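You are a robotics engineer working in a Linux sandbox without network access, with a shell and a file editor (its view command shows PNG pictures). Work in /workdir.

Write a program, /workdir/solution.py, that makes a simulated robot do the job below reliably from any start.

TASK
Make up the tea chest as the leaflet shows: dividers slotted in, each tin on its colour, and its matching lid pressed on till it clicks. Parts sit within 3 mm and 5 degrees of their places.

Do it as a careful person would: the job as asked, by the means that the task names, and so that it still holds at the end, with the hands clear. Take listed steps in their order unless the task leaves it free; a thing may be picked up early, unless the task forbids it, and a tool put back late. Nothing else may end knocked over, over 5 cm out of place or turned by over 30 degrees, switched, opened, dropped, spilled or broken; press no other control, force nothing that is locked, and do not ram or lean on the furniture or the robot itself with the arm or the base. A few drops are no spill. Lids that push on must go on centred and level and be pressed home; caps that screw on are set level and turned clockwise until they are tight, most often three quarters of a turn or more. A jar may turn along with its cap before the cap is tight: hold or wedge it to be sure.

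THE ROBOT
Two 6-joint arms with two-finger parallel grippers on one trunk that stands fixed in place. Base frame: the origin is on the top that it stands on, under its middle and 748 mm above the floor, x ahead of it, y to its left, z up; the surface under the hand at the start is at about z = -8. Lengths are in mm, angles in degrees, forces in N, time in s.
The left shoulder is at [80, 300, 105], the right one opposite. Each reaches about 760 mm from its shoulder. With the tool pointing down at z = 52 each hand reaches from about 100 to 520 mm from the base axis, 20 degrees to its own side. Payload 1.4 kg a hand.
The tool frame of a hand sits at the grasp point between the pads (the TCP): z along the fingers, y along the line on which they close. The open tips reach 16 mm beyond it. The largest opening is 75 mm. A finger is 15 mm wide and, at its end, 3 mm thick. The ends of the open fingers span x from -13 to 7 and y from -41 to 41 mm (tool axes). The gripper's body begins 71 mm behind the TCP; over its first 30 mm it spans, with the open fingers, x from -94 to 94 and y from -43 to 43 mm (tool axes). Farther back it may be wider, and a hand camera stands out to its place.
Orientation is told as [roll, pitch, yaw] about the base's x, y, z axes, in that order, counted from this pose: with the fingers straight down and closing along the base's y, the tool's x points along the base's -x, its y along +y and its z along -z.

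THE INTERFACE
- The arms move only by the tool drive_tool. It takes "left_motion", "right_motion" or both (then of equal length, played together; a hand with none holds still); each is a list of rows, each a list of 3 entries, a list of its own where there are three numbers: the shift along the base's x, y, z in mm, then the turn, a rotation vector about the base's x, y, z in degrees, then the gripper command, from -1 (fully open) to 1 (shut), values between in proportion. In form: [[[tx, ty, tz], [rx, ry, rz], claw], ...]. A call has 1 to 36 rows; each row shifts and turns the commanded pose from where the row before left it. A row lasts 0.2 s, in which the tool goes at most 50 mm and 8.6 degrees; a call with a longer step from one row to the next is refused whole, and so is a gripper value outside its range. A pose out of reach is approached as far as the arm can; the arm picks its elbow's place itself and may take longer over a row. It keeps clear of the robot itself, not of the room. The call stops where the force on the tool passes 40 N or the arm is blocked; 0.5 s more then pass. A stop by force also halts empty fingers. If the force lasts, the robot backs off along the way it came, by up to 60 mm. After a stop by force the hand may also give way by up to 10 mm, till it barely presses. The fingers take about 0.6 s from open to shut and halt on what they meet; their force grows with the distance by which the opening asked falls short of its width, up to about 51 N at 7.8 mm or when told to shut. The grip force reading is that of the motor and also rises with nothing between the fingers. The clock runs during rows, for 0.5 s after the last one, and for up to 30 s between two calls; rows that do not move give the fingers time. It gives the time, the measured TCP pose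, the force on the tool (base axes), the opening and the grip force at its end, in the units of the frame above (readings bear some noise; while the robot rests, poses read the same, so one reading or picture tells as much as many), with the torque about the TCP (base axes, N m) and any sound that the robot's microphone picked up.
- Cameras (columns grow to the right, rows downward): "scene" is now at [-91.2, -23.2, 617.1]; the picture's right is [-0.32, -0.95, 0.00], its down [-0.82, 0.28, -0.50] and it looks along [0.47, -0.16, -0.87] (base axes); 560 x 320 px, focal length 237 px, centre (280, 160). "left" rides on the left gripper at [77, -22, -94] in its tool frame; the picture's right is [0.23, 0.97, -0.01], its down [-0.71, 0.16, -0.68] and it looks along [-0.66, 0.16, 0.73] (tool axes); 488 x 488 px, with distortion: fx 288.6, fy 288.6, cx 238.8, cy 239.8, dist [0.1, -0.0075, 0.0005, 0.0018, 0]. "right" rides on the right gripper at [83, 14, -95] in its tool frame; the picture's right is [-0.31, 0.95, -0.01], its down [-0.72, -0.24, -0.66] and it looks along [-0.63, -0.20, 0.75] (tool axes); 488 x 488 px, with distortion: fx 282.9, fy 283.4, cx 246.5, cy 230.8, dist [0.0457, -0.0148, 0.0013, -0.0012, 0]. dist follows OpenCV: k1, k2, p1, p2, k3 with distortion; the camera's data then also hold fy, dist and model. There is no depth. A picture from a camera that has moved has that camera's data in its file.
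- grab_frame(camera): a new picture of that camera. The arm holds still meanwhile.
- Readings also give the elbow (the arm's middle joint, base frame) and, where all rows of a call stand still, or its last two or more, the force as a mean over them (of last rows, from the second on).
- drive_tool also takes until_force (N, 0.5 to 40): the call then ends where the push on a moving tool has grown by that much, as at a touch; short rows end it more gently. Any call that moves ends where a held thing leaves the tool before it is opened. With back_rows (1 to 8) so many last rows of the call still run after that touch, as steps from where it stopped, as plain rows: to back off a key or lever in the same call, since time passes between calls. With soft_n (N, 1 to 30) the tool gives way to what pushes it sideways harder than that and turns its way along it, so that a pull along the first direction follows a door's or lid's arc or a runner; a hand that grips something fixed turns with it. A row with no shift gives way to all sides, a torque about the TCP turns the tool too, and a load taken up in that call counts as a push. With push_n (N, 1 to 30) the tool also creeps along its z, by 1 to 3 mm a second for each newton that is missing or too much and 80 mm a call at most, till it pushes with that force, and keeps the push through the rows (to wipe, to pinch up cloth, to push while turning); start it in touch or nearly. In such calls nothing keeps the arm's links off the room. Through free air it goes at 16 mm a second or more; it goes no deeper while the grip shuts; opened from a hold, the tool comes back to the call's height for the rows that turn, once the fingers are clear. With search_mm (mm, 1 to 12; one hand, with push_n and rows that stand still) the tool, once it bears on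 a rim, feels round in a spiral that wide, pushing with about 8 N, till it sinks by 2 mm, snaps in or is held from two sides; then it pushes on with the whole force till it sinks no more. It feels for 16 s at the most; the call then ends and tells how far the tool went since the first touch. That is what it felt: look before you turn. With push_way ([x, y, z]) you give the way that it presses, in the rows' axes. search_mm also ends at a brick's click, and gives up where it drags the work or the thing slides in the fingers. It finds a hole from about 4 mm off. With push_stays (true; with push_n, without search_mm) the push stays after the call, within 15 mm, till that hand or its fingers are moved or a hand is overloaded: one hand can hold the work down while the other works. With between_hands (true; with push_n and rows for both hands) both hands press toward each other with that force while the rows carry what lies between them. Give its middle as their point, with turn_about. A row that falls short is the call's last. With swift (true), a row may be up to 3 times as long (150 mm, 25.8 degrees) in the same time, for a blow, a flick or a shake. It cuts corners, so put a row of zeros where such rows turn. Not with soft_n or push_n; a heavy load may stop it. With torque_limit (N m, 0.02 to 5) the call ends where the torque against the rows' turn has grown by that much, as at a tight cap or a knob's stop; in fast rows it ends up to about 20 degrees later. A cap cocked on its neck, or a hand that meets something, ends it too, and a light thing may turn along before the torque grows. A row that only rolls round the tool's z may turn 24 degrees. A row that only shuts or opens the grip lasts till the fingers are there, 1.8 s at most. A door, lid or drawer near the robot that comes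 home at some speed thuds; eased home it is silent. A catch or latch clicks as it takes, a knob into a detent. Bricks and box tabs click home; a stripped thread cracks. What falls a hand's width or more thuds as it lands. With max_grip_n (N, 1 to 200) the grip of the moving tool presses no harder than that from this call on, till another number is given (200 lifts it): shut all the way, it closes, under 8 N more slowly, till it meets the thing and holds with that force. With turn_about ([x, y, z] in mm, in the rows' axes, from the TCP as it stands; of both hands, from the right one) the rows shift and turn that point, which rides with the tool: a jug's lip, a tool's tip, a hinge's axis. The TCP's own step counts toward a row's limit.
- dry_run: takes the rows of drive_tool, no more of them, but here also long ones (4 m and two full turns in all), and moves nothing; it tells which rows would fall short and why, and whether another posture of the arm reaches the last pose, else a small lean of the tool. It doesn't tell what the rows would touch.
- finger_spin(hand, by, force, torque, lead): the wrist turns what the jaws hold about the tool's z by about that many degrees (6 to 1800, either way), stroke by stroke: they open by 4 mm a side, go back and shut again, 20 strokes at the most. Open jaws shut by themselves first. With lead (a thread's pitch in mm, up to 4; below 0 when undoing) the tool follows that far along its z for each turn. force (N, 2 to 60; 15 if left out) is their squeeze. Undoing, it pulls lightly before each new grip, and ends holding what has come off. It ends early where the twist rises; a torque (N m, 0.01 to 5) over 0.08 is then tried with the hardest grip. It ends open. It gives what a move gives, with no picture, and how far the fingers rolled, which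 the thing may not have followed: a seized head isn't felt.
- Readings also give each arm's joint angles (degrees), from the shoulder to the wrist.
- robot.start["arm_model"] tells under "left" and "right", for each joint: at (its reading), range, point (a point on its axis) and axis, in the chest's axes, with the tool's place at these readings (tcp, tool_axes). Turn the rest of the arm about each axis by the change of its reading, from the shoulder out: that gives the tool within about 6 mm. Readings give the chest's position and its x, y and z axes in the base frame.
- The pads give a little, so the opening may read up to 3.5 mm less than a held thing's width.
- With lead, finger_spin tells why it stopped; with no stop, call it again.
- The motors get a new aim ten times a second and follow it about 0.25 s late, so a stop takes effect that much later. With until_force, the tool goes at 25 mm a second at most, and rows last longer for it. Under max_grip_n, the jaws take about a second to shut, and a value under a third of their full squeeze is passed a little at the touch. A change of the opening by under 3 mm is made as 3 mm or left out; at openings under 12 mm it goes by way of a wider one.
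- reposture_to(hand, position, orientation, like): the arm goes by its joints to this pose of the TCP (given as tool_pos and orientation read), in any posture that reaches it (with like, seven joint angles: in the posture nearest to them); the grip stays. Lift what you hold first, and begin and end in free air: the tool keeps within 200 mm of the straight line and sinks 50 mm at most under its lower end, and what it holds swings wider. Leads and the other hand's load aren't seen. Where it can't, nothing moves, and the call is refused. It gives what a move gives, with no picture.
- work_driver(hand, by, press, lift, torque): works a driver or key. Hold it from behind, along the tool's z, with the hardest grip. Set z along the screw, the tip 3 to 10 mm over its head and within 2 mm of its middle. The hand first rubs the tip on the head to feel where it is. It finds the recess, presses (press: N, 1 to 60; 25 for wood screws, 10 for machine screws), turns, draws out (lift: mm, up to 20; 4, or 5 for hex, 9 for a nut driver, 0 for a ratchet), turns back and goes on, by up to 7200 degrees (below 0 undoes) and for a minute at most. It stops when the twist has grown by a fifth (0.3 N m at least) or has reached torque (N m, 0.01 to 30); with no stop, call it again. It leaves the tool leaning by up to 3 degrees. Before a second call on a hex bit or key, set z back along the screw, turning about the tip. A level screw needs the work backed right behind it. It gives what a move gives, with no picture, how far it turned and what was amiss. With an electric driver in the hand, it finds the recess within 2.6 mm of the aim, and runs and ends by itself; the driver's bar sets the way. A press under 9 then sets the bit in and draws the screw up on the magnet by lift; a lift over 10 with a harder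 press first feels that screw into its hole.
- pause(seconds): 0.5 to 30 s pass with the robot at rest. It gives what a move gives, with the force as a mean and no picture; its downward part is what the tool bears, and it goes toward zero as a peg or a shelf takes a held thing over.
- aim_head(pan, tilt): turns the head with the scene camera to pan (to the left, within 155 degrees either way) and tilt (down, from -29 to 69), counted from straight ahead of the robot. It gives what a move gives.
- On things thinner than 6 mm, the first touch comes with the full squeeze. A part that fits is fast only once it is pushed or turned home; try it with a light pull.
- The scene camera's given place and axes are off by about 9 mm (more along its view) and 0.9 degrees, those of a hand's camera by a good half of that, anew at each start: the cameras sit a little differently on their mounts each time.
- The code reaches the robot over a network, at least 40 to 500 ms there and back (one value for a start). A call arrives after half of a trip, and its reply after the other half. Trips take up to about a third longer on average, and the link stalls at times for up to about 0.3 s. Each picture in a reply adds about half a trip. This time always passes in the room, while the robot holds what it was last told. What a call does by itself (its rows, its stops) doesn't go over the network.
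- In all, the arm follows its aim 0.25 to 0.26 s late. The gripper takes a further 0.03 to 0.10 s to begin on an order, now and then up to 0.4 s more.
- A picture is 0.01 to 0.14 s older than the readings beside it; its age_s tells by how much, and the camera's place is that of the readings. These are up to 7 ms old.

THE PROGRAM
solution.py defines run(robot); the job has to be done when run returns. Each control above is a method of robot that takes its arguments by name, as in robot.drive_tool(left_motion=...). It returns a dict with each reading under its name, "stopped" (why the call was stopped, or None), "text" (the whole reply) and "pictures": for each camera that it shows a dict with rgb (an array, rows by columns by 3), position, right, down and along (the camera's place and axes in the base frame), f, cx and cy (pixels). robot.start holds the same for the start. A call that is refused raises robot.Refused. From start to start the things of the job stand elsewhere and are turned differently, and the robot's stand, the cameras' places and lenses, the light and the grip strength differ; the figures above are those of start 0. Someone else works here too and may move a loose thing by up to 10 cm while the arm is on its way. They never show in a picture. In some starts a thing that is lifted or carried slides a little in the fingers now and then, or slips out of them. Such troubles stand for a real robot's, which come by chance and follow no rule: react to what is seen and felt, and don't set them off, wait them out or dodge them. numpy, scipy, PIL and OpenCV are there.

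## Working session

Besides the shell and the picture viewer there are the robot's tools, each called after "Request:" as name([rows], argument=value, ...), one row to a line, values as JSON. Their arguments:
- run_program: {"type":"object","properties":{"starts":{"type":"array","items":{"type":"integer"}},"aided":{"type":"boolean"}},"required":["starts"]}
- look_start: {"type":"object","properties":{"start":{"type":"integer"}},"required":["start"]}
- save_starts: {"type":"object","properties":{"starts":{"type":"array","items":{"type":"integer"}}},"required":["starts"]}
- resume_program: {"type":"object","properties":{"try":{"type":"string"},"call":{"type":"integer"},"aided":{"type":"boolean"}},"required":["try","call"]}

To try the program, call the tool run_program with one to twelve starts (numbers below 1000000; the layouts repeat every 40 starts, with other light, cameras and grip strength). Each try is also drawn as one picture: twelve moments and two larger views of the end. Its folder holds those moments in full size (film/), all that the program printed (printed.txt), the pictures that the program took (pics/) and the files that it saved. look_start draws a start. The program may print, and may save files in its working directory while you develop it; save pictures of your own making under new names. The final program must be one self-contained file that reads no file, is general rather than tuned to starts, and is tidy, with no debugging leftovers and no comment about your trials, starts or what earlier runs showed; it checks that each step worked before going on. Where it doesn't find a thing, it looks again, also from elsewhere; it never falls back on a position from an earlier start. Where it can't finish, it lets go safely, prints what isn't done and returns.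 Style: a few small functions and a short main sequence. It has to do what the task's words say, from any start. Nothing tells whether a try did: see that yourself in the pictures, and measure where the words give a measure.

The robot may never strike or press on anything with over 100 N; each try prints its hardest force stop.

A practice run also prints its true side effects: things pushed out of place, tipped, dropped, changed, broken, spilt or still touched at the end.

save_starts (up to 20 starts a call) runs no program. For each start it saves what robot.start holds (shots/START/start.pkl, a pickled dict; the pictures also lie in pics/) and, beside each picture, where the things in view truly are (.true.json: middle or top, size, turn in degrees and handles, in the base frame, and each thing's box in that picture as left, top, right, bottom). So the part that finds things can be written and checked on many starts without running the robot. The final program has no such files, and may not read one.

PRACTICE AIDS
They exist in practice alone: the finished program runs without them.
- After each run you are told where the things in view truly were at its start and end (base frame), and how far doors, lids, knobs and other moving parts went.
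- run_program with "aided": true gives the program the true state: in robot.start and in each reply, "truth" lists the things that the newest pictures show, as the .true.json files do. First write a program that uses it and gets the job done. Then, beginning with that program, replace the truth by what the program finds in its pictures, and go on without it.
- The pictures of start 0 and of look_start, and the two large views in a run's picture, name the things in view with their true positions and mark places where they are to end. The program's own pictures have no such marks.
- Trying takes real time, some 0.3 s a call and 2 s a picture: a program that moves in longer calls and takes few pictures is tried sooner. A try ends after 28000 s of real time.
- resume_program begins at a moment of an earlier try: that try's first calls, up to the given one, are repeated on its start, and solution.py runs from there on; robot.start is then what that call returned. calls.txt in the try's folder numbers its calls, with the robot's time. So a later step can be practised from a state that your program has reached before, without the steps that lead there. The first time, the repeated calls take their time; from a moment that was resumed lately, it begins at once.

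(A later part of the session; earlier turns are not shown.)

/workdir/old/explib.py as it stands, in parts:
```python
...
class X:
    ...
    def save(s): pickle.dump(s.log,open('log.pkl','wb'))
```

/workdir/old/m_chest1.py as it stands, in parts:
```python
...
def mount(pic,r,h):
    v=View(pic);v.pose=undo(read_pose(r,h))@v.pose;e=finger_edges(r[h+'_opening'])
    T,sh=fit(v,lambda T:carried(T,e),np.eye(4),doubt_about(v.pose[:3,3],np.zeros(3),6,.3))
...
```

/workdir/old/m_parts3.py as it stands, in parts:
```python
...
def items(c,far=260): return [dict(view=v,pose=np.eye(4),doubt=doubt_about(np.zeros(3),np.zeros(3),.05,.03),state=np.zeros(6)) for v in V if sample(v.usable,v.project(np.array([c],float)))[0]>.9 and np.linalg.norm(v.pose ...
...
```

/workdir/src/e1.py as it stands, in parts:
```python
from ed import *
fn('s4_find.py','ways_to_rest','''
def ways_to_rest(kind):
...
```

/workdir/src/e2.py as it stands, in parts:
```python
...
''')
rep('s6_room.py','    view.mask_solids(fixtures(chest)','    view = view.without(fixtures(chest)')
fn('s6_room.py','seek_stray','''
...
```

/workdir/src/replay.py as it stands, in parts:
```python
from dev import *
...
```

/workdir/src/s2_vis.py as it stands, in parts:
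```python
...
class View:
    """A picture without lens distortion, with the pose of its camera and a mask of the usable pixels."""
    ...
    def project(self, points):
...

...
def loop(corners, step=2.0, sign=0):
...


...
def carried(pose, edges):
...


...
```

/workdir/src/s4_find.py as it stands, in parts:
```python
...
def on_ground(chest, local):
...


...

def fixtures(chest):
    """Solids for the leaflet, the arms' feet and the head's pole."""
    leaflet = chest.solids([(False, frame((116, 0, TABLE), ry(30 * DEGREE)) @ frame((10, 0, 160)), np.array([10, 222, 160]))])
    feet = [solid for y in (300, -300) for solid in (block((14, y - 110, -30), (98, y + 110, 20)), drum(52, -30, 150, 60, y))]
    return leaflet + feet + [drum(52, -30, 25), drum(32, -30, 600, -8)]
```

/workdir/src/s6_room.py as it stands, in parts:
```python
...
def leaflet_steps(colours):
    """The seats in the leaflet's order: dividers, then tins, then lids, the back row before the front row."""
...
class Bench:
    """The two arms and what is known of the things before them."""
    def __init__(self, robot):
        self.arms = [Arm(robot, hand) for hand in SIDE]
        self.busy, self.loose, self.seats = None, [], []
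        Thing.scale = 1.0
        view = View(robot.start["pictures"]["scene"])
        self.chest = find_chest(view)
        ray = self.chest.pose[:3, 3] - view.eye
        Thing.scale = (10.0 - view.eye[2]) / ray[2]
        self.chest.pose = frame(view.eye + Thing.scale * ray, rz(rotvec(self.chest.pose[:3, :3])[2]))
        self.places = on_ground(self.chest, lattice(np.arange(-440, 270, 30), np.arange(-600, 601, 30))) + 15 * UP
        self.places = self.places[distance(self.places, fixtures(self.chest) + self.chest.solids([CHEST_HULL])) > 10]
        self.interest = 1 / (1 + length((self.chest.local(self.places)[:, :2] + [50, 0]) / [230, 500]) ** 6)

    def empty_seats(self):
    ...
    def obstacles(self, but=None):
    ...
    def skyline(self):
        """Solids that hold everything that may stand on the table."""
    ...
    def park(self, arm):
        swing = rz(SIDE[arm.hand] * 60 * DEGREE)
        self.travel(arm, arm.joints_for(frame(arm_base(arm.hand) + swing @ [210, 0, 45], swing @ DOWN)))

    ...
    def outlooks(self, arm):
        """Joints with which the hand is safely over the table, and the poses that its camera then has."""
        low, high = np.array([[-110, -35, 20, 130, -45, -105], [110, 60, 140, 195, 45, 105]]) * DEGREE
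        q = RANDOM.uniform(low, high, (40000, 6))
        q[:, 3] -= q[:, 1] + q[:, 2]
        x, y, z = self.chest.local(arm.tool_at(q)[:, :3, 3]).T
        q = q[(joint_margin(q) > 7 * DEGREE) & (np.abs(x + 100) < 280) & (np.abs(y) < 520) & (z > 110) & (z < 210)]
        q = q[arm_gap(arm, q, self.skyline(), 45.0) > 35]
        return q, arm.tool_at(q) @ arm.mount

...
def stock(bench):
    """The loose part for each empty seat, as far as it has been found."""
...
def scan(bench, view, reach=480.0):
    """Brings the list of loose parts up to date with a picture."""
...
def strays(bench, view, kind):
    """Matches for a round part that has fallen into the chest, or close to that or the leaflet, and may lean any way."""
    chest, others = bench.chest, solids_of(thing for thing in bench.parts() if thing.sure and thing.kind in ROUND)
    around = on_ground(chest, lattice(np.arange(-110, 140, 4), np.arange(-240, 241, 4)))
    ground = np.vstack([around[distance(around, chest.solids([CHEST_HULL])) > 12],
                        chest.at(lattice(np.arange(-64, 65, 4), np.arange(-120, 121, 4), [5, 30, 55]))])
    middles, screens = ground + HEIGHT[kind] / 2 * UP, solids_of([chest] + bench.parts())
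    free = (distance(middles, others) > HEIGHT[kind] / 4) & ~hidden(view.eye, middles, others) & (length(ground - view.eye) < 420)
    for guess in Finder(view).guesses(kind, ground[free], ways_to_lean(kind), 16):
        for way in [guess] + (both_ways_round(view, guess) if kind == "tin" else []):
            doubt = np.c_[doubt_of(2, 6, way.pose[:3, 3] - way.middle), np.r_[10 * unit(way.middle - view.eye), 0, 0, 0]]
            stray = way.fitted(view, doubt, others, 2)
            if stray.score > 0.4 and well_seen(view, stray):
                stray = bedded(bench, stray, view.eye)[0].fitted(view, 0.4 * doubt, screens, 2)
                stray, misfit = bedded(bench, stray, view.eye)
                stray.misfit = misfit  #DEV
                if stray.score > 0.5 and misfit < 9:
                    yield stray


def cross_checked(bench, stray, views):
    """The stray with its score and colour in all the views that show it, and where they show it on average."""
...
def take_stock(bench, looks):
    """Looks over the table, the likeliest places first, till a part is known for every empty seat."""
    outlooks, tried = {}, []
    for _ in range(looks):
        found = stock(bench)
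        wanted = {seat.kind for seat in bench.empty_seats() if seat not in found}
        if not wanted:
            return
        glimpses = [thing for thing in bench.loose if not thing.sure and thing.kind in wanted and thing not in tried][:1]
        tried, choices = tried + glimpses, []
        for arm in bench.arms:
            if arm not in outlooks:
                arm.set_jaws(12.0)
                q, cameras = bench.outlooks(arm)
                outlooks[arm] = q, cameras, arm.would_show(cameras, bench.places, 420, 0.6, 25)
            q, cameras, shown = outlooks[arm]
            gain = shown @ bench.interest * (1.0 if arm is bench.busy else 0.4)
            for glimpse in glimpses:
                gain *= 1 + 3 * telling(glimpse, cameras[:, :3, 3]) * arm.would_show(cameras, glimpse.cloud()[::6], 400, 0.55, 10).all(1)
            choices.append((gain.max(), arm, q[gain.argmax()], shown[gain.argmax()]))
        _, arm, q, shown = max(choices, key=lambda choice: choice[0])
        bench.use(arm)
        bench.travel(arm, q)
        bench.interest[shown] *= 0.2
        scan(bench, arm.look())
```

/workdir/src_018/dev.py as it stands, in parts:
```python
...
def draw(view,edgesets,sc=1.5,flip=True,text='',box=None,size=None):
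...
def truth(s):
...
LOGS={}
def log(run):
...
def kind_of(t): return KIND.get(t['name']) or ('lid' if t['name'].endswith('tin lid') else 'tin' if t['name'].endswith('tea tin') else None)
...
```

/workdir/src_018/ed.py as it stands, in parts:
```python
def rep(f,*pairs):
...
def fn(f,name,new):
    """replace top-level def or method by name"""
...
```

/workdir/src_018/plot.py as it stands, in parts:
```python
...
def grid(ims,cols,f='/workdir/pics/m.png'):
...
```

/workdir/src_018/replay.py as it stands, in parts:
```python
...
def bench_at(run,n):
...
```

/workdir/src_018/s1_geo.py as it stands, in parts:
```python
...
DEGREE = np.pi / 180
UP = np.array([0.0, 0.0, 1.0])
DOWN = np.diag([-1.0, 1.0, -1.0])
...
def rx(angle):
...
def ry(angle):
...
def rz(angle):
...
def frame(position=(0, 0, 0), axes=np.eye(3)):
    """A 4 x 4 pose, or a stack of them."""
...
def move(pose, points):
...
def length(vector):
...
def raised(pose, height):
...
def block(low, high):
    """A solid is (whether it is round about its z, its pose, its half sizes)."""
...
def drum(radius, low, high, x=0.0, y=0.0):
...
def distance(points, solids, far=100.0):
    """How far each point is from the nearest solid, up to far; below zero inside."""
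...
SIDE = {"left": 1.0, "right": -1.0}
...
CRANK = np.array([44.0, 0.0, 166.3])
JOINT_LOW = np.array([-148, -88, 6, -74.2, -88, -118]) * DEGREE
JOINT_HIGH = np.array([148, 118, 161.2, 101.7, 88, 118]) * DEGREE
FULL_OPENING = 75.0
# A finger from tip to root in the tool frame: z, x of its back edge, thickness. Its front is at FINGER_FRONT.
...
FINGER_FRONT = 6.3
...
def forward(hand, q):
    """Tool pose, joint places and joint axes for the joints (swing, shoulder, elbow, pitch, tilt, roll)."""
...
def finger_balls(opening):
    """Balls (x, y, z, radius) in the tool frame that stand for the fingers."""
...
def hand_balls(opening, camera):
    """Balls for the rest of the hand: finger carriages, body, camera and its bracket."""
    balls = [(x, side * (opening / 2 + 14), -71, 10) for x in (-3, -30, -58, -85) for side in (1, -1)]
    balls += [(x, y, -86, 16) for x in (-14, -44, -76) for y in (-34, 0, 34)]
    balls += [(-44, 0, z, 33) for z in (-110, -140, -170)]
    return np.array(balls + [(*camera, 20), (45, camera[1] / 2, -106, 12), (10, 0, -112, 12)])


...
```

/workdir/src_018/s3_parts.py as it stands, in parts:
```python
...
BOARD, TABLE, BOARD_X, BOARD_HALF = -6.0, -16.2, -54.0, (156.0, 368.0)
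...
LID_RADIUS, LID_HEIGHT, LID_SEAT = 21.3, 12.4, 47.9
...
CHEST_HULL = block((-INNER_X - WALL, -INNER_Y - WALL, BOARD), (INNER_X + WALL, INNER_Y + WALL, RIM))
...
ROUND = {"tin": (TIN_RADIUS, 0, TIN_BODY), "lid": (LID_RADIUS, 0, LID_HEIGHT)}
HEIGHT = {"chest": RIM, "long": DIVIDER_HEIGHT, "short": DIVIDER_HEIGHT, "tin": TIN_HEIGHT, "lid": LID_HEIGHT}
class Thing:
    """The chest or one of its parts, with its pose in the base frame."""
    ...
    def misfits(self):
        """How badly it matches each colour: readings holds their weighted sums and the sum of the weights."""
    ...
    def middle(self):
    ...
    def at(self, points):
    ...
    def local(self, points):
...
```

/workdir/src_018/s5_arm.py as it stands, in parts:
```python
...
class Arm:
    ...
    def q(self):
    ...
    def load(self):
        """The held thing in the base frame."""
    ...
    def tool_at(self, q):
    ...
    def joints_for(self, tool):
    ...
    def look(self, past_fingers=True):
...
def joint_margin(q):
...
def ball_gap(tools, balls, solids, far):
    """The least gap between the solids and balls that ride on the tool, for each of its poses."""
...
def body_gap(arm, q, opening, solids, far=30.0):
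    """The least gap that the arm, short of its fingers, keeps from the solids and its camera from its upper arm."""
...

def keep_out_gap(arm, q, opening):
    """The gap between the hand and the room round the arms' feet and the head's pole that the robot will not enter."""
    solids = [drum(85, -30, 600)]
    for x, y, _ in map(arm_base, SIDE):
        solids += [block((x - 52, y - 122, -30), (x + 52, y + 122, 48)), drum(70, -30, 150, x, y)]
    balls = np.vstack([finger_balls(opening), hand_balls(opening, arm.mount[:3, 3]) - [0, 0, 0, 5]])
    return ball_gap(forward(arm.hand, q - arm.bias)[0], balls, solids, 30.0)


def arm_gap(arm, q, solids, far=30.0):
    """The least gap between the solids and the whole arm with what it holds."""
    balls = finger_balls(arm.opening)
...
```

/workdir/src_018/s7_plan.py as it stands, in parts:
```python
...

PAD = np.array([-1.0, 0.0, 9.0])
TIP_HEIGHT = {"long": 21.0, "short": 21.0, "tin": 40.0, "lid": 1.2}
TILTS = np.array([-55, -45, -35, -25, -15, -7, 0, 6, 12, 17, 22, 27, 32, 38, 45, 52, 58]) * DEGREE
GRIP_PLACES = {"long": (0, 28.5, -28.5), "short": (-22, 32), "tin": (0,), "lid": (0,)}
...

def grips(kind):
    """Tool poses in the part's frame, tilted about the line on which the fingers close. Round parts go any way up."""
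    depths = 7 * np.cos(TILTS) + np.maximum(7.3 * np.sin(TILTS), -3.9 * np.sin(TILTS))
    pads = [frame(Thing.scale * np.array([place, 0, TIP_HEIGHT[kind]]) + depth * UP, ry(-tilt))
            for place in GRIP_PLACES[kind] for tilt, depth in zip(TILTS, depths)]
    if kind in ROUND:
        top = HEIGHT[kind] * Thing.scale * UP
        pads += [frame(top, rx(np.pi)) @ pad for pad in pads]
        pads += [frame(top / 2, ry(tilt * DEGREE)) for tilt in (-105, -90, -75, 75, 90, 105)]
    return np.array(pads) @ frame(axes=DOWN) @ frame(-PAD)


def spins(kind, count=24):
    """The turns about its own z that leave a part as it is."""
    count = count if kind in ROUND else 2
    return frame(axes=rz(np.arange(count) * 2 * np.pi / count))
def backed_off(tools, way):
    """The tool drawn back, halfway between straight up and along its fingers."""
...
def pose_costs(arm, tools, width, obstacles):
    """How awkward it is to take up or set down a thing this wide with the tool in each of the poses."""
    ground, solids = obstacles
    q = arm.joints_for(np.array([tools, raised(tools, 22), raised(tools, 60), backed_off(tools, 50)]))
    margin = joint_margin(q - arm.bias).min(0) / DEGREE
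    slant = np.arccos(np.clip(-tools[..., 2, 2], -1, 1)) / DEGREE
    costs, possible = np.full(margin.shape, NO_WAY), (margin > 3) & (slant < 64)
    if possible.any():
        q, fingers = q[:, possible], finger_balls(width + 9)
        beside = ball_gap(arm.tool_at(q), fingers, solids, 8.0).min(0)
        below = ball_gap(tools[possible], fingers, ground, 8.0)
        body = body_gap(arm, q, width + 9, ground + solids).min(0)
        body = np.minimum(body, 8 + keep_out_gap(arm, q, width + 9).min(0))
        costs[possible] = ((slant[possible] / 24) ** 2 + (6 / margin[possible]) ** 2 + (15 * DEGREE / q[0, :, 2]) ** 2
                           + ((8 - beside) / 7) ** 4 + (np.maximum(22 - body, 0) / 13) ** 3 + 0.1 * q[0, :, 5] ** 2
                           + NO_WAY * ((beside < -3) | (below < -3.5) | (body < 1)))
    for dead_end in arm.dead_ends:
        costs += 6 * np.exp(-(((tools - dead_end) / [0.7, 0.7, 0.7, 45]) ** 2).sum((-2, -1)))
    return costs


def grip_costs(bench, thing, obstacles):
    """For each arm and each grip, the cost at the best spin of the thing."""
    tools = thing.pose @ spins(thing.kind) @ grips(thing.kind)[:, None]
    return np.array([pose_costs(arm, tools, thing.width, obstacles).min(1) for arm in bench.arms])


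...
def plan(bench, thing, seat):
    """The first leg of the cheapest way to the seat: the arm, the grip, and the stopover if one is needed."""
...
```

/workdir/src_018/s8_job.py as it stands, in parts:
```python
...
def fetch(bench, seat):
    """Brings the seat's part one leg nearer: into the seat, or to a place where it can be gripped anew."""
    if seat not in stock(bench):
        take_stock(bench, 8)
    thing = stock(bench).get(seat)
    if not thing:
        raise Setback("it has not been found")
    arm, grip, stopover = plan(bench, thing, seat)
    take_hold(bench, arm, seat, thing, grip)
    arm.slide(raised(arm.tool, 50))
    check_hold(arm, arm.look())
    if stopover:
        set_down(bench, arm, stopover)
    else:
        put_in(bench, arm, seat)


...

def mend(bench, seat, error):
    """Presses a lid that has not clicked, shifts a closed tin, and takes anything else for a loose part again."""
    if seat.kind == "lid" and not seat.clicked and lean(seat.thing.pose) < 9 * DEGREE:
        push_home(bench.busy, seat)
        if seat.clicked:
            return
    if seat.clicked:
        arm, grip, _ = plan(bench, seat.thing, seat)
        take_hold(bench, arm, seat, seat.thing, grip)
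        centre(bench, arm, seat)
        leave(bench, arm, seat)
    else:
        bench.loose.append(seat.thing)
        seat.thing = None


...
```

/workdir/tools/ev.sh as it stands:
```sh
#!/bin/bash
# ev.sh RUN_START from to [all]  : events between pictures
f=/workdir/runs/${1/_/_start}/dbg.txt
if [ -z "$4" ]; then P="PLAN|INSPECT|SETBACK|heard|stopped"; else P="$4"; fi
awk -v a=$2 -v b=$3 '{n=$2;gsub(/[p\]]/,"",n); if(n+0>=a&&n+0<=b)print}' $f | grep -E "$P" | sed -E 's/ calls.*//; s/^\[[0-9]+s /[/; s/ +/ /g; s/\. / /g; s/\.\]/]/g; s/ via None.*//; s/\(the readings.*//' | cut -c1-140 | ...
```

```bash
cd /workdir/src; cat t_plan.py; python3 - <<'EOF'
from replay import *
for s in (1,2): print(sorted({t['name'] for t in truth(s)}))
L=log('018_start12');T={t['name']:t for l in L if l[0]=='truth' for t in l[1]};print([t for t in T.values() if not kind_of(t)])
EOF
```

```text
from replay import *
from multiprocessing import Pool
import time
def one(s):
    T=truth(s);R=type('R',(),dict(start=pickle.load(open(f'../shots/{s}/start.pkl','rb'))));b=Bench(R);out=[];b.seats=leaflet_steps([0,4,2,7,5,6,3,1])
    z=[t['foot_top_z'][0]-on_ground(b.chest,b.chest.local(t['centre']))[2] for t in T];b.chest.pose[2,3]+=np.median(z)
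    for x in b.seats: x.thing=x.goal(b.chest) if x.kind in DIVIDER_HALF else None
    for t in T:
        k=kind_of(t)
        if k in ROUND:
            th=Thing(k,frame(t['centre'],rz(t['yaw']*DEGREE)@rx(np.pi/2*(t['tilt']>60)))@frame(-HEIGHT[k]/2*UP));th.col=t['name'].split()[0]
            if not any(length(o.middle-th.middle)<9 for o in b.loose): b.loose.append(th)
    for k in('tin','lid'):
      for t in [t for t in b.loose if t.kind==k]:
        seat=[x for x in b.seats if x.name==f'{t.col} {k}'][0];r=min(length((t.middle-arm_base(h))[:2]) for h in SIDE);P=t.pose
        for yaw in [0]:
            t.pose=frame(t.middle,rz(yaw*DEGREE)@P[:3,:3])@frame(-t.height/2*UP);t0=time.time()
            try:
                a,g,st=plan(b,t,seat);c=pose_costs(a,t.pose@spins(k)@g,t.width,b.obstacles(t)).min()
                if c>3.5 or st and st.on_side: out.append(f'{k}{"L"*t.on_side} r{r:.0f} c{c:.0f} {"via side"*bool(st and st.on_side)} {time.time()-t0:.0f}s')
            except Setback: out.append(f'NO {k}{"L"*t.on_side} {t.middle[:2]} r{r:.0f}')
      b.loose=[t for t in b.loose if t.kind!=k]
    return s,out
if __name__=='__main__':
    with Pool(2) as p:
        for s,o in p.map(one,range(40),1):
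            if o: print(s,*o,sep='; ')
['black tea tin', 'black tin lid', 'blue tin lid', 'green tea tin', 'green tin lid', 'long divider', 'orange tea tin', 'orange tin lid', 'purple tea tin', 'red tea tin', 'red tin lid', 'short divider', 'white tea tin', 'yellow tin lid']
['black tea tin', 'blue tea tin', 'blue tin lid', 'green tea tin', 'long divider', 'orange tea tin', 'orange tin lid', 'purple tea tin', 'red tea tin', 'red tin lid', 'short divider', 'white tea tin', 'yellow tea tin', 'yellow tin lid']
[{'name': 'tea chest', 'centre': [416.0, 89.0, 26.0], 'size': [250.0, 130.0, 40.0], 'yaw': -92.0, 'tilt': 0, 'foot_top_z': [6.0, 46.0]}, {'name': 'tea chest work board', 'centre': [361.0, 91.0, 7.0], 'size': [776.0, 328.0, 24.0], 'yaw': -92.0, 'tilt': 0, 'foot_top_z': [-4.0, 19.0]}, {'name': 'tea chest leaflet', 'centre': [640.0, 78.0, 128.0], 'size': [420.0, 193.0, 265.0], 'yaw': -93.0, 'tilt': 0, 'foot_top_z': [-4.0, 261.0]}, {'name': 'iron', 'centre': [923.0, -132.0, 207.0], 'size': [267.0, 109.0, 144.0], 'yaw': 67.0, 'tilt': 0, 'foot_top_z': [135.0, 279.0], 'handles': [[926.0, -123.0, 258.0]]}]
```

```bash
cd /workdir/src; python3 - <<'EOF'
from replay import *
for d in sorted(glob.glob('../runs/01[78]_start*')):
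    run=d.split('/')[-1];L=log(run);T={t['name']:t for l in L if l[0]=='truth' for t in l[1]};LOGS.clear()
    if 'tea chest leaflet' in T and 'tea chest' in T:
        c=T['tea chest'];l=T['tea chest leaflet'];sc=max(c['size'])/238;yaw=((c['yaw']+45)%90-45)*DEGREE;o=(np.array(l['centre'])-c['centre'])@rz(yaw)
        print(run[9:],f'{sc:.2f}',o.round(),'foot',round((o[0]-l['size'][1]/2)/sc),l['size'],round((l['yaw']-c['yaw']+45)%90-45),[(n,((np.array(t['centre'])-c['centre'])@rz(yaw)).round().tolist(),t['size']) for n,t in T.items() if not kind_of(t) and 'tea chest' not in n and length(np.array(t['centre'][:2])-c['centre'][:2])<560])
EOF
```

```text
0 1.00 [191. -45. 103.] foot 94 [420.0, 193.0, 265.0] -21 [('iron', [377.0, -357.0, 190.0], [297.0, 122.0, 160.0])]
1 0.99 [224.  -1. 104.] foot 129 [420.0, 193.0, 265.0] 0 [('iron', [519.0, -197.0, 191.0], [300.0, 123.0, 162.0])]
2 0.97 [223. -35. 103.] foot 130 [420.0, 193.0, 265.0] 1 []
3 1.01 [223.  -0. 103.] foot 125 [420.0, 193.0, 265.0] 0 []
4 1.00 [220.  14. 103.] foot 124 [420.0, 193.0, 265.0] 1 []
5 1.05 [221.  -2. 101.] foot 118 [420.0, 193.0, 265.0] 0 []
6 1.01 [224.  -3. 103.] foot 126 [420.0, 193.0, 265.0] -1 []
7 0.99 [224.  -0. 104.] foot 128 [420.0, 193.0, 265.0] 0 []
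8 1.00 [217.   2. 103.] foot 121 [420.0, 193.0, 265.0] 0 []
9 1.05 [143. 420. 101.] foot 44 [420.0, 193.0, 265.0] 30 []
10 1.00 [220.  28. 104.] foot 124 [420.0, 193.0, 265.0] 0 []
11 1.03 [224.  46. 102.] foot 123 [420.0, 193.0, 265.0] 1 []
12 1.05 [224.  -3. 102.] foot 122 [420.0, 193.0, 265.0] -1 [('iron', [514.0, -203.0, 181.0], [267.0, 109.0, 144.0])]
13 1.01 [222.  -1. 103.] foot 124 [420.0, 193.0, 265.0] 0 []
14 1.03 [221.  -0. 103.] foot 121 [420.0, 193.0, 265.0] 0 []
15 1.00 [224.  -0. 103.] foot 128 [420.0, 193.0, 265.0] 0 []
16 1.00 [222.   0. 104.] foot 126 [420.0, 193.0, 265.0] 0 []
17 1.05 [219.   2. 101.] foot 116 [420.0, 193.0, 265.0] 0 []
18 1.02 [222.  -1. 103.] foot 124 [420.0, 193.0, 265.0] 0 [('iron', [539.0, -117.0, 187.0], [288.0, 118.0, 156.0])]
19 1.05 [224.  -3. 102.] foot 121 [420.0, 193.0, 265.0] 1 []
20 1.03 [220.   1. 102.] foot 120 [420.0, 193.0, 265.0] 0 []
22 0.99 [228.  21. 104.] foot 133 [420.0, 193.0, 265.0] 0 []
```

```bash
cd /workdir/src; export OMP_NUM_THREADS=1; cat > t_leaf.py <<'EOF'
from replay import *
from multiprocessing import Pool
def one(s):
    R=type('R',(),dict(start=pickle.load(open(f'../shots/{s}/start.pkl','rb'))));b=Bench(R);v=View(R.start['pictures']['scene'])
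    _,P,h=fixtures(b.chest)[0];e=carried(P,loop([(-h[0],y*h[1],z*h[2]) for y,z in((1,1),(1,-1),(-1,-1),(-1,1))],14))
    return draw(v,[e],flip=False,box=(v.project(b.chest.at([60,0,40])),110),size=200,text=str(s))
if __name__=='__main__':
    with Pool(2) as p: grid(p.map(one,range(40)),8)
    for run in('017_start0','017_start9'):
        for nm in('tea chest','tea chest leaflet','tea chest work board'): print(run,nm,{(*t['centre'],t['yaw']) for l in log(run) if l[0]=='truth' for t in l[1] if t['name']==nm})
EOF
python3 t_leaf.py
```

```text
017_start0 tea chest {(431.0, -202.0, 21.0, -78.0), (430.0, -203.0, 21.0, -78.0), (430.0, -202.0, 21.0, -78.0), (486.0, -200.0, 21.0, -55.0)}
017_start0 tea chest leaflet {(668.0, -127.0, 125.0, -76.0), (649.0, -137.0, 124.0, -79.0), (668.0, -127.0, 124.0, -76.0)}
017_start0 tea chest work board {(380.0, -213.0, 3.0, -78.0)}
017_start9 tea chest {(448.0, -133.0, 29.0, -76.0), (407.0, -426.0, 29.0, -106.0), (448.0, -132.0, 29.0, -77.0), (448.0, -133.0, 29.0, -77.0)}
017_start9 tea chest leaflet {(660.0, -62.0, 130.0, -76.0)}
017_start9 tea chest work board {(395.0, -145.0, 10.0, -76.0)}
```

View /workdir/pics/m.png

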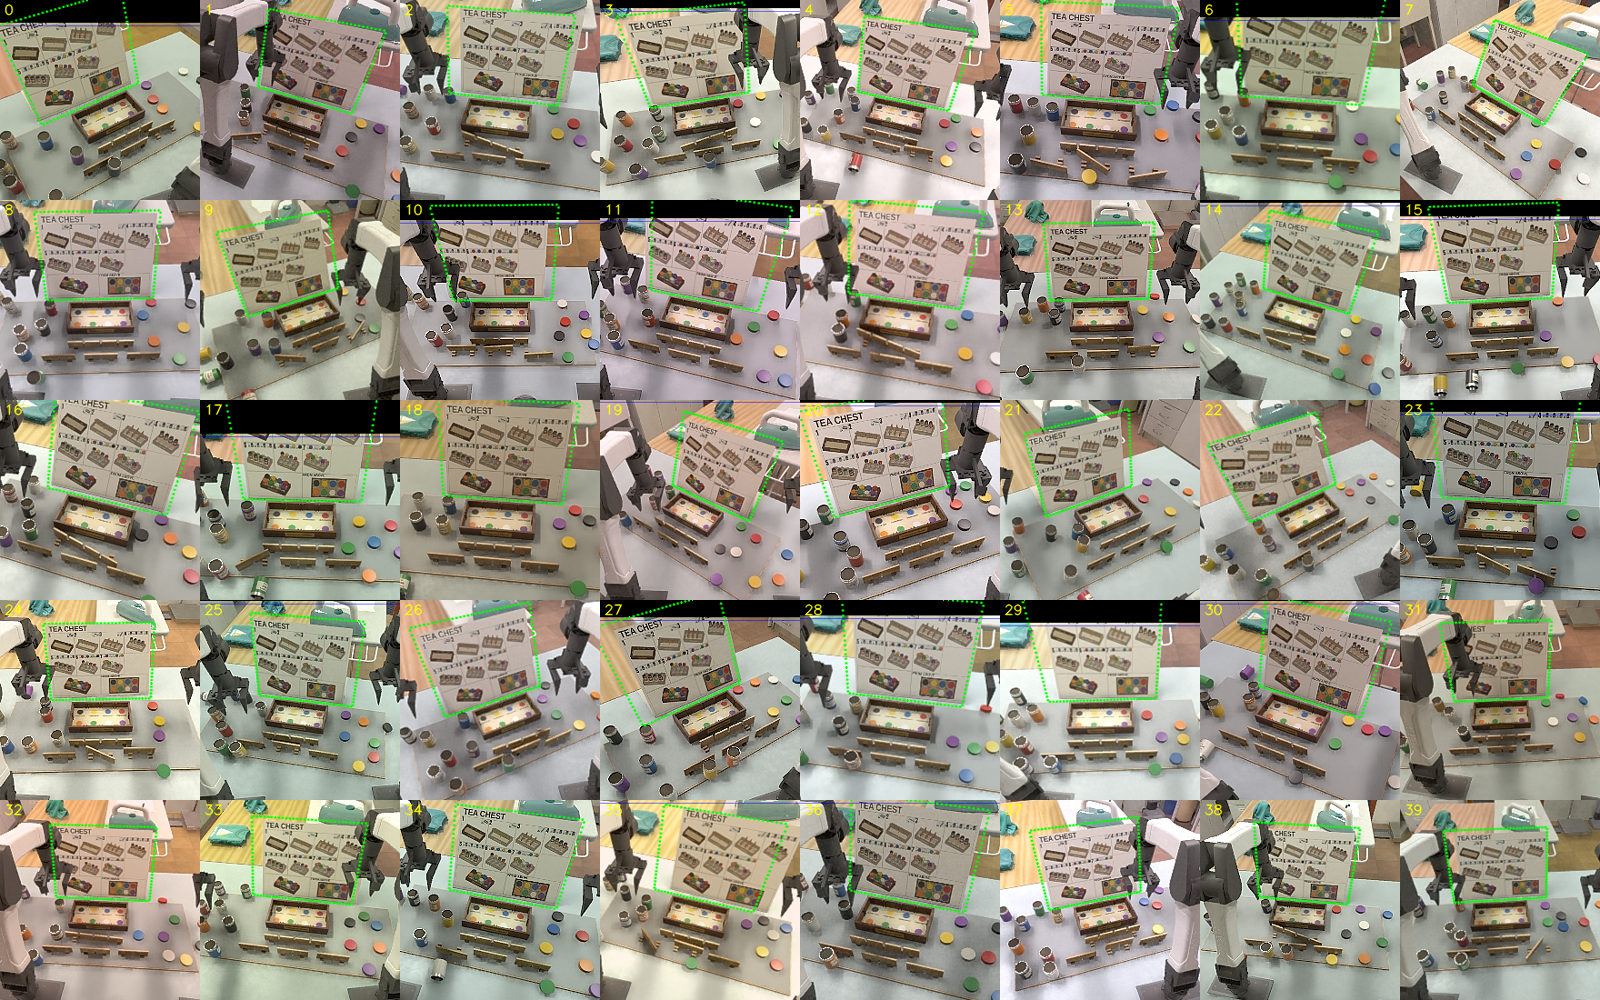

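```bash
cd /workdir/src; python3 - <<'EOF'
from replay import *
for run in('017_start0','017_start9'):
    last=None
    for l in log(run):
        if l[0]=='truth':
            for t in l[1]:
                if t['name']=='tea chest':
                    if last and length(np.array(last[1])-t['centre'])>3: print(run,last,l[2],t['centre'])
                    last=(l[2],t['centre'])
EOF
```

```text
017_start0 (344, [430.0, -202.0, 21.0]) 373 [486.0, -200.0, 21.0]
017_start9 (363, [448.0, -132.0, 29.0]) 376 [407.0, -426.0, 29.0]
```

```bash
cd /workdir/src; ../tools/ev.sh 017_0 335 375 "PLAN|INSPECT|SETBACK|heard|stopped|fit chest" | head -50; echo; ../tools/ev.sh 017_9 360 378 "PLAN|INSPECT|SETBACK|heard|stopped|fit chest|jaws"| head -50
```

```text
[p336] SETBACK it is no longer where it was
[p337] INSPECT black lid [ 3.12 0.87 -0.99] ln0.7 s0.82 clicked
[p337] PLAN black lid black lid [ 454 -111 62] ln1 s0.82 right tilt 17 x 0
[p340] SETBACK it does not sit well in the fingers
[p341] INSPECT black lid [0.3 0.24 0.23] ln2.0 s0.63 clicked
[p341] PLAN purple lid purple lid [ 561 -412 8] ln1 s0.91 right tilt 17 x 0
[p346] call 1329 drive_tool ['heard: snap']
[p347] INSPECT purple lid [ 5.77 2.37 -1.15] ln1.6 s0.86 clicked
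[p347] PLAN purple lid purple lid [ 436 -288 62] ln2 s0.86 right tilt 12 x 0
[p350] SETBACK it does not sit well in the fingers
[p351] INSPECT purple lid [ 3.64 1.69 -1.69] ln1.1 s0.87 clicked
[p351] PLAN purple lid purple lid [ 434 -289 61] ln1 s0.87 right tilt 12 x 0
[p354] SETBACK it does not sit well in the fingers
[p355] INSPECT purple lid [ 2.34 1.04 -0 ] ln0.0 s0.62 clicked
[p355] PLAN purple lid purple lid [ 433 -290 63] ln0 s0.62 right tilt 12 x 0
[p358] SETBACK it does not sit well in the fingers
[p359] INSPECT purple lid [ 2.73 1.33 -1.33] ln1.7 s0.83 clicked
[p359] PLAN purple lid purple lid [ 433 -290 61] ln2 s0.83 right tilt 12 x 0
[p362] SETBACK it does not sit well in the fingers
[p363] INSPECT purple lid [ 2.46 1.51 -2.46] ln1.4 s0.87 clicked
[p363] PLAN purple lid purple lid [ 433 -290 60] ln1 s0.87 right tilt 12 x 0
[p367] SETBACK the chest does not show
[p367] PLAN purple lid purple lid [ 191 -576 -2] ln0 s0.61 right tilt 12 x 0
[p368] SETBACK it is no longer where it was

[p360] INSPECT blue lid [ 1.45 0.11 -0.67] ln1.8 s0.83 clicked
[p360] PLAN yellow lid yellow lid [ 565 -336 15] ln0 s0.93 right tilt 17 x 0
[p360] set_jaws 75.0 [0 0 0 0 0 0] open 74.0
[p362] set_jaws 56.3 [ 0.1 -0.6 -0.2 0 -0 -0.1] open 55.9
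[p362] set_jaws 0.0 [ 0 -0.2 0.1 -0 -0 -0 ] open 45.6
[p366] call 1553 drive_tool ['heard: snap']
[p366] set_jaws 55.6 [ 0.2 -0.5 0.3 -0 -0.1 -0.1] open 54.6
[p366] set_jaws 75.0 [-0.2 0.3 -0 0 0 0 ] open 73.6
[p367] INSPECT yellow lid [ 0.83 0.07 -0.01] ln0.0 s0.79 
[p367] set_jaws 0.0 [0 0 0 0 0 0] open 0.0
[p367] PLAN yellow lid yellow lid [470 -95 73] ln0 s0.79 right tilt 17 x 0
[p367] set_jaws 75.0 [ 0.2 -0.4 -0.1 -0 0 -0 ] open 74.0
[p369] set_jaws 56.3 [ 0 0 0.2 0 -0 0 ] open 55.9
[p369] set_jaws 0.0 [ 0.1 -0.1 0 -0 -0 -0 ] open 45.0
[p371] SETBACK it does not sit well in the fingers
[p371] call 1608 drive_tool ['stopped in row 11 (right hand): the force on the tool passed its limit at 42 N 
[p371] SETBACK stopped in row 11 (right hand): the force on the tool passed its limit at 42 N 
[p371] call 1614 drive_tool ['stopped in row 7 (right hand): the force on the tool passed its limit at 45 N 
[p371] SETBACK stopped in row 7 (right hand): the force on the tool passed its limit at 45 N 
[p371] set_jaws 54.7 [-2.2 -4.6 -9.8 -1.9 1 -0 ] open 53.5
[p371] PLAN yellow lid yellow lid [286 106 17] ln0 s0.51 right tilt 17 x 0
[p371] set_jaws 75.0 [-0.4 0.9 0.4 0.2 -0 0.1] open 73.6
[p372] SETBACK it is no longer where it was
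[p372] set_jaws 83.6 [-0 -0 -0.1 -0 0 -0 ] open 73.6
[p372] set_jaws 12.0 [-0.2 0.4 -0 0.1 -0 0.1] open 11.8
[p372] set_jaws 12.0 [ 0.2 0.5 -1 0.1 -0 0 ] open 12.3
```

```bash
cd /workdir/src; cat > e3.py <<'EOF'
from ed import *
fn('s4_find.py','fixtures','''
def fixtures(chest):
    """Solids for the leaflet, with room to spare above its foot, for the arms' feet and for the head's pole."""
    sheet = Thing("chest", chest.pose @ frame((136, 0, TABLE), ry(30 * DEGREE)))
    leaflet = sheet.solids([block((0, -222, -10), (9, 222, 70)), block((-17, -222, 70), (9, 222, 310))])
    feet = [solid for y in (300, -300) for solid in (block((14, y - 110, -30), (98, y + 110, 20)), drum(52, -30, 150, 60, y))]
    return leaflet + feet + [drum(52, -30, 25), drum(32, -30, 600, -8)]
''')
fn('s5_arm.py','keep_out_gap','''
def keep_out_gap(arm, q, opening):
    """The gap between the hand and the room that it may not enter: round the pole, the feet and the parked arm."""
    idle = -SIDE[arm.hand]
    solids = [drum(85, -30, 600)]
    solids += [drum(95, 110, 500, *([60, 300 * idle] + reach * rz(idle * PARKING_SWING)[:2, 0])) for reach in (60, 140, 220)]
    for x, y, _ in map(arm_base, SIDE):
        solids += [block((x - 52, y - 122, -30), (x + 52, y + 122, 48)), drum(70, -30, 150, x, y)]
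    balls = np.vstack([finger_balls(opening), hand_balls(opening, arm.mount[:3, 3]) - [0, 0, 0, 5]])
    return ball_gap(forward(arm.hand, q - arm.bias)[0], balls, solids, 30.0)
''')
rep('s1_geo.py','FULL_OPENING = 75.0','FULL_OPENING, PARKING_SWING = 75.0, 60 * DEGREE')
rep('s6_room.py','SIDE[arm.hand] * 60 * DEGREE','SIDE[arm.hand] * PARKING_SWING',
'q = q[arm_gap(arm, q, self.skyline(), 45.0) > 35]','q = q[(arm_gap(arm, q, self.skyline(), 45.0) > 35) & (keep_out_gap(arm, q, arm.opening) > 20)]',
'''        self.places = self.places[distance(self.places, fixtures(self.chest) + self.chest.solids([CHEST_HULL])) > 10]
        self.interest = 1 / (1 + length((self.chest.local(self.places)[:, :2] + [50, 0]) / [230, 500]) ** 6)
''','''        self.places = self.places[distance(self.places, fixtures(self.chest)) > 10]
        self.in_chest = distance(self.places, self.chest.solids([CHEST_HULL])) < 10
        self.interest = ~self.in_chest / (1 + length((self.chest.local(self.places)[:, :2] + [50, 0]) / [230, 500]) ** 6)
''',
'''till a part is known for every empty seat."""
    outlooks, tried = {}, []''','''till a part is known for every empty seat; gives the views."""
    outlooks, tried, views = {}, [], []''','''        if not wanted:
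            return
''','''        if not wanted:
            break
''','''        scan(bench, arm.look())
''','''        views.append(arm.look())
        scan(bench, views[-1])
    return views


def search(bench, seat):
    """Looks for a missing part: on the table, then in and round the chest."""
    bench.interest += 0.3 * bench.in_chest
    views = take_stock(bench, 8)
    if seat.kind in ROUND and seat not in stock(bench):
        found = [cross_checked(bench, stray, views) for view in views for stray in strays(bench, view, seat.kind)]
        found = [stray for stray in found if stray.sure and stray.score > 0.55 and stray.misfits[seat.colour] < 3.8]
        bench.loose += sorted(found, key=lambda stray: stray.score)[-1:]
''','''                stray.misfit = misfit  #DEV
                if stray.score > 0.5 and misfit < 9:''','''                stray.misfit = misfit  #DEV
                if stray.score > 0.5 and misfit < 3.5:''')
rep('s8_job.py','        take_stock(bench, 8)','        search(bench, seat)','def mend(bench, seat, error):','def mend(bench, seat):','mend(bench, seat, error)','mend(bench, seat)')
rep('s7_plan.py','margin = joint_margin(q - arm.bias).min(0) / DEGREE','margin = joint_margin(q - arm.bias) / DEGREE\n    margin = np.minimum(margin[:2].min(0), margin[2:].min(0) + 4)',
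'''for tilt in (-105, -90, -75, 75, 90, 105)]
''','''for tilt in (-120, -105, -90, -75, 75, 90, 105, 120)]
    if kind == "lid":
        pads.append(frame((-13, 0, 0)) @ pads[np.argmin(np.abs(TILTS - 45 * DEGREE))])
''','''Round parts go any way up."""''','''Round parts go any way up.

    A lid at the end of the arm's reach can be nipped short of its middle."""''',
'''    return np.array([pose_costs(arm, tools, thing.width, obstacles).min(1) for arm in bench.arms])''',
'''    nipped = (thing.kind == "lid") * np.abs(grips(thing.kind)[:, 0] @ [*PAD, 1])
    return np.array([pose_costs(arm, tools, thing.width, obstacles).min(1) + nipped for arm in bench.arms])''')
EOF
python3 e3.py; export OMP_NUM_THREADS=1; python3 t_plan.py; for r in 10 14 18 20; do grep -h "out of reach" ../runs/018_start$r/dbg.txt | grep call | cut -c1-260; done
```

```text
2; tinL r462 c1 via side 2s
4; tinL r191 c4  2s
5; tinL r113 c3 via side 2s
7; tinL r513 c1 via side 1s
9; tinL r275 c0 via side 1s; tinL r193 c1 via side 1s; tinL r183 c1 via side 1s
12; tinL r455 c1 via side 1s
15; tinL r158 c0 via side 2s
18; tinL r342 c0 via side 2s
19; tin r685 c7  2s; tin r628 c4  1s
21; tinL r243 c4  2s; NO lid [ 714. -493.] r682
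23; tinL r506 c3 via side 1s
24; tinL r458 c0 via side 2s
25; tinL r556 c4  2s
30; tinL r600 c3 via side 1s; tinL r247 c0 via side 2s; tinL r619 c6  1s
34; tinL r178 c0 via side 2s
[327s p32] call 91 drive_tool ['left hand out of reach, approached as far as the arm can: row 1 (row 1: the arm would meet the other arm; short by 9.0 mm and 4.0 degrees)']
[1047s p149] call 640 drive_tool ["right hand out of reach, approached as far as the arm can: row 8 (row 8: the arm would meet the robot's body; short by 4.0 mm and 0.0 degrees)"]
[1474s p175] call 752 drive_tool ['left hand out of reach, approached as far as the arm can: row 16 (row 16: the arm would meet the other arm; short by 9.0 mm and 2.0 degrees)']
[669s p95] call 397 drive_tool ["left hand out of reach, approached as far as the arm can: row 2 (row 2: the arm would meet the robot's body; short by 6.0 mm and 0.0 degrees)"]
```

```bash
cd /workdir/src; export OMP_NUM_THREADS=1; cat > t_21.py <<'EOF'
from replay import *
s=21
T=truth(s);R=type('R',(),dict(start=pickle.load(open(f'../shots/{s}/start.pkl','rb'))));b=Bench(R);out=[];b.seats=leaflet_steps([0,4,2,7,5,6,3,1])
z=[t['foot_top_z'][0]-on_ground(b.chest,b.chest.local(t['centre']))[2] for t in T];b.chest.pose[2,3]+=np.median(z)
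t=[t for t in T if t['name']=='black tin lid'][0];print(t,b.chest.local(t['centre']))
th=Thing('lid',frame(t['centre'])@frame(-LID_HEIGHT/2*UP));a=b.arms[1];G=grips('lid');ground,solids=b.obstacles()
for gi in(13,14,15,16,-1):
    tools=th.pose@spins('lid',72)@G[gi]
    q=a.joints_for(np.array([tools, raised(tools, 22), raised(tools, 60), backed_off(tools, 50)]))
    wrist=tools[:,:3,3]-tools[:,:3,:3]@CRANK;err=length(a.tool_at(q[0])[:,:3,3]-tools[:,:3,3])-q[0,:,2]
    k=err.argmin();f=finger_balls(th.width+9)
    print(gi,k,err[k],(q[:,k]/DEGREE).round()[0],q[:,k,2]/DEGREE,'below',ball_gap(tools[k],f,ground,8.),'body',body_gap(a,q[:,k],th.width+9,ground+solids))
b,v=bench_at('018_start18',170)
for th in b.loose:
    if th.kind=='tin' and th.on_side:
        seat=[s for s in b.seats if s.kind=='tin' and s.colour==th.misfits.argmin()][0]
        try: a,g,st=plan(b,th,seat);print(seat.name,th.middle,a.hand,np.arctan2(g[0,2],-g[2,2])/DEGREE,pose_costs(a,th.pose@spins('tin')@g,th.width,b.obstacles(th)).min(),st and (st.middle,st.on_side))
        except Setback as e: print(seat.name,th.middle,e)
for run,n in(('018_start10',32),('018_start18',175)):
    b,v=bench_at(run,n);L=log(run);i=[k for k,l in enumerate(L) if l[0]=='look' and l[1]==n][0]
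    for l in L[i:i+9]:
        if l[0]=='send' and len(l[3])>4:
            a=b.arms[l[1]=='right'];print(run,l[1],keep_out_gap(a,l[3]+a.bias,12).round(),forward(l[1],l[3][[0,-1]])[0][:,:3,3].round().tolist())
EOF
python3 t_21.py
```

```text
{'name': 'black tin lid', 'centre': [714.0, -493.0, -3.0], 'size': [46.0, 46.0, 13.0], 'yaw': -28.0, 'tilt': 0, 'foot_top_z': [-9.0, 4.0]} [  58.51 -434.15  -10.9 ]
13 69 39.19174963565396 [-17.  78.   0.  64.  -1.  -1.] [0. 0. 0. 0.] below 1.0622081966327284 body [ 1.49 20.72 30.   30.  ]
14 69 10.155285161389077 [-17.  79.   0.  56.  -1.  -1.] [0. 0. 0. 0.] below 1.0823996139873597 body [-7.26 13.21 30.   30.  ]
15 69 -0.5160872282294104 [-17.  66.  30.  33.  -1.  -1.] [29.57 25.67 13.37 38.4 ] below 1.0684754431156773 body [-20.83   1.17  30.    24.11]
16 69 -0.7766767383501573 [-17.  60.  45.  17.  -1.  -1.] [44.5  42.39 36.94 52.93] below 1.0295308295399903 body [-34.3  -12.3   25.7    9.43]
-1 69 -0.19996299313744254 [-17.  73.  11.  51.  -1.  -1.] [11.46  0.    0.   22.12] below 1.0823996139873597 body [-5.25 16.18 30.   30.  ]
green tin [155.53 329.46  12.95] left 121.99999999999999 5.5960379699159395 (array([185.91,   3.3 ,  12.53]), True)
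018_start10 left [ 30.  30.  30.  30.  30.  30.  30.  30.  30.  30.  30.  30.  30.  30.  30.  30.  30.  23.   3. -12. -23. -32. -37. -41. -42. -42. -42. -35.] [[435.0, -6.0, 146.0], [127.0, -284.0, 205.0]]
018_start10 left [-17. -11.  -1.  12.  24.  30.  30.  30.  30.  30.  30.  30.  30.  30.  30.  30.  30.  30.  30.  30.  30.  30.  30.  30.  30.  30.  30.  30.  30.  30.  30.  30.  30.  30.  30.] [[139.0, -270.0, 203.0], [439.0, 350.0, 206.0]]
018_start18 left [-10.  -8.  -4.   1.   9.  19.  30.  30.  30.  30.  30.  14.  -7. -25. -39. -49. -55. -57. -57. -57. -50.] [[114.0, 3.0, 193.0], [112.0, -293.0, 206.0]]
018_start18 left [-27. -24. -18. -13.  -8.  -5.  -4.  -4.  -4. -11.] [[117.0, -270.0, 236.0], [125.0, -255.0, 256.0]]
018_start18 left [-2.  1.  7. 16. 28. 30. 30. 30. 30. 30. 30. 30. 30. 30. 30. 30. 30. 30. 30. 30. 30. 30. 30. 30. 30. 30. 30. 30. 30. 30. 30. 30. 30. 30. 30. 30. 30. 30. 30. 30. 30. 30. 30. 30. 30. 30. 30. 30. 30.] [[131.0, -249.0, 259.0], [174.0, 424.0, 173.0]]
```

```bash
cd /workdir/src; export OMP_NUM_THREADS=1; cat > e4.py <<'EOF'
from ed import *
fn('s7_plan.py','grips','''
def grips(kind):
    """Tool poses in the part's frame, tilted about the line on which the fingers close. Round parts go any way up.

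    At the end of the arm's reach the hand is nearly on the table, so a lid is then taken higher up."""
    ways = [(place, tilt, TIP_HEIGHT[kind]) for place in GRIP_PLACES[kind] for tilt in TILTS]
    ways += [(-4, 47.5 * DEGREE, 7.0)] * (kind == "lid")
    pads = [frame(Thing.scale * np.array([place, 0, tip]) + ((TIP_CORNERS - PAD) @ ry(-tilt).T)[:, 2].max() * UP, ry(-tilt))
            for place, tilt, tip in ways]
    if kind in ROUND:
        top = HEIGHT[kind] * Thing.scale * UP
        pads += [frame(top, rx(np.pi)) @ pad for pad in pads]
        pads += [frame(top / 2, ry(tilt * DEGREE)) for tilt in (-120, -105, -90, -75, 75, 90, 105, 120)]
    return np.array(pads) @ frame(axes=DOWN) @ frame(-PAD)
''')
rep('s7_plan.py','PAD = np.array([-1.0, 0.0, 9.0])','PAD, TIP_CORNERS = np.array([-1.0, 0.0, 9.0]), np.array([[-4.9, 0, 16], [FINGER_FRONT, 0, 16]])',
'''    nipped = (thing.kind == "lid") * np.abs(grips(thing.kind)[:, 0] @ [*PAD, 1])
''','',' + nipped for',' for',
'''    margin = joint_margin(q - arm.bias) / DEGREE
    margin = np.minimum(margin[:2].min(0), margin[2:].min(0) + 4)''','''    q[1:, ..., 2] = np.maximum(q[1:, ..., 2], JOINT_LOW[2])
    margin = joint_margin(q - arm.bias) / DEGREE
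    margin = np.minimum(margin[0], margin[1:].min(0) + 4)''')
rep('s1_geo.py','(-3, -30, -58, -85)','(-3, -30, -56, -80)')
EOF
python3 - <<'EOF'
from replay import *
Thing.scale=1;np.save('/tmp/g.npy',grips('lid')[:17])
for g in grips('lid')[[0,6,14]]: print(move(g,[[-4.9,0,16],[6.3,0,16],[-94,0,-71]]).tolist())
EOF
python3 e4.py; python3 - <<'EOF'
from replay import *
Thing.scale=1;print(abs(np.load('/tmp/g.npy')-grips('lid')[:17]).max())
for g in grips('lid')[[0,6,14,17]]: print(move(g,[[-4.9,0,16],[6.3,0,16],[-94,0,-71]]).round(1).tolist())
EOF
sed -i 's/(13,14,15,16,-1)/(14,17)/; /^b,v=bench_at/,$d' t_21.py; python3 t_21.py
```

```text
[[-3.497116208253863, 0.0, 1.200000000000001], [-9.921172295385581, 0.0, 10.37450289603671], [118.87477212376662, 0.0, -21.88529718360816]]
[[3.9000000000000004, 0.0, 1.1999999999999993], [-7.3, 0.0, 1.1999999999999993], [93.0, 0.0, 88.2]]
[[7.707463914933369, 0.0, 9.11959594928933], [-0.21213203435596295, 0.0, 1.1999999999999975], [9.19238815542511, 0.0, 133.64110011624035]]
3.552713678800501e-15
[[-3.5, 0.0, 1.2], [-9.9, 0.0, 10.4], [118.9, 0.0, -21.9]]
[[3.9, 0.0, 1.2], [-7.3, 0.0, 1.2], [93.0, 0.0, 88.2]]
[[7.7, 0.0, 9.1], [-0.2, 0.0, 1.2], [9.2, 0.0, 133.6]]
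[[3.8, 0.0, 15.3], [-3.8, 0.0, 7.0], [-0.2, 0.0, 139.7]]
{'name': 'black tin lid', 'centre': [714.0, -493.0, -3.0], 'size': [46.0, 46.0, 13.0], 'yaw': -28.0, 'tilt': 0, 'foot_top_z': [-9.0, 4.0]} [  58.51 -434.15  -10.9 ]
14 69 10.155285161389077 [-17.  79.   0.  56.  -1.  -1.] [0. 0. 0. 0.] below 1.0823996139873597 body [-7.26 13.21 30.   30.  ]
17 69 -0.20341057230275106 [-17.  73.  12.  48.  -1.  -1.] [11.65  0.    0.   23.51] below 6.998517635404344 body [-4.87 16.6  30.   30.  ]
```

```bash
cd /workdir/src; export OMP_NUM_THREADS=1; sed -i '/^for gi/,$d' t_21.py; cat >> t_21.py <<'EOF'
print(a.mount[:3,3],Thing.scale)
for tilt,tip in((45,1.2),(45,4),(46.5,4),(47.5,5),(47.5,7),(49,7)):
    o=[]
    for place in(0,-4,-8,-12):
        g=frame(Thing.scale*np.array([place,0,tip])+((TIP_CORNERS-PAD)@ry(-tilt*DEGREE).T)[:,2].max()*UP,ry(-tilt*DEGREE))@frame(axes=DOWN)@frame(-PAD)
        tools=th.pose@spins('lid',72)@g;c=pose_costs(a,tools,th.width,(ground,solids));k=c.argmin();q=a.joints_for(tools[k]);o.append(f'{c[k]:.0f} n{(c<999).sum()} el{q[2]/DEGREE:.0f} b{body_gap(a,q,50,ground+solids):.0f}')
    print(tilt,tip,o)
EOF
python3 t_21.py
```

```text
{'name': 'black tin lid', 'centre': [714.0, -493.0, -3.0], 'size': [46.0, 46.0, 13.0], 'yaw': -28.0, 'tilt': 0, 'foot_top_z': [-9.0, 4.0]} [  58.51 -434.15  -10.9 ]
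[ 78.14  14.11 -90.8 ] 1.0202025067274316
45 1.2 ['1000 n0 el0 b-8', '1000 n0 el0 b-8', '1000 n0 el0 b-7', '1000 n0 el0 b-6']
45 4 ['1000 n0 el0 b-6', '1000 n0 el0 b-5', '1000 n0 el0 b-4', '1000 n0 el0 b-4']
46.5 4 ['1000 n0 el0 b-8', '1000 n0 el0 b-7', '1000 n0 el0 b-6', '1000 n0 el4 b-6']
47.5 5 ['1000 n0 el0 b-8', '1000 n0 el0 b-8', '1000 n0 el3 b-7', '1000 n0 el0 b-7']
47.5 7 ['1000 n0 el0 b-6', '1000 n0 el0 b-6', '1000 n0 el0 b-5', '1000 n0 el0 b-5']
49 7 ['1000 n0 el0 b-9', '1000 n0 el0 b-9', '1000 n0 el5 b-8', '1000 n0 el0 b-8']
```

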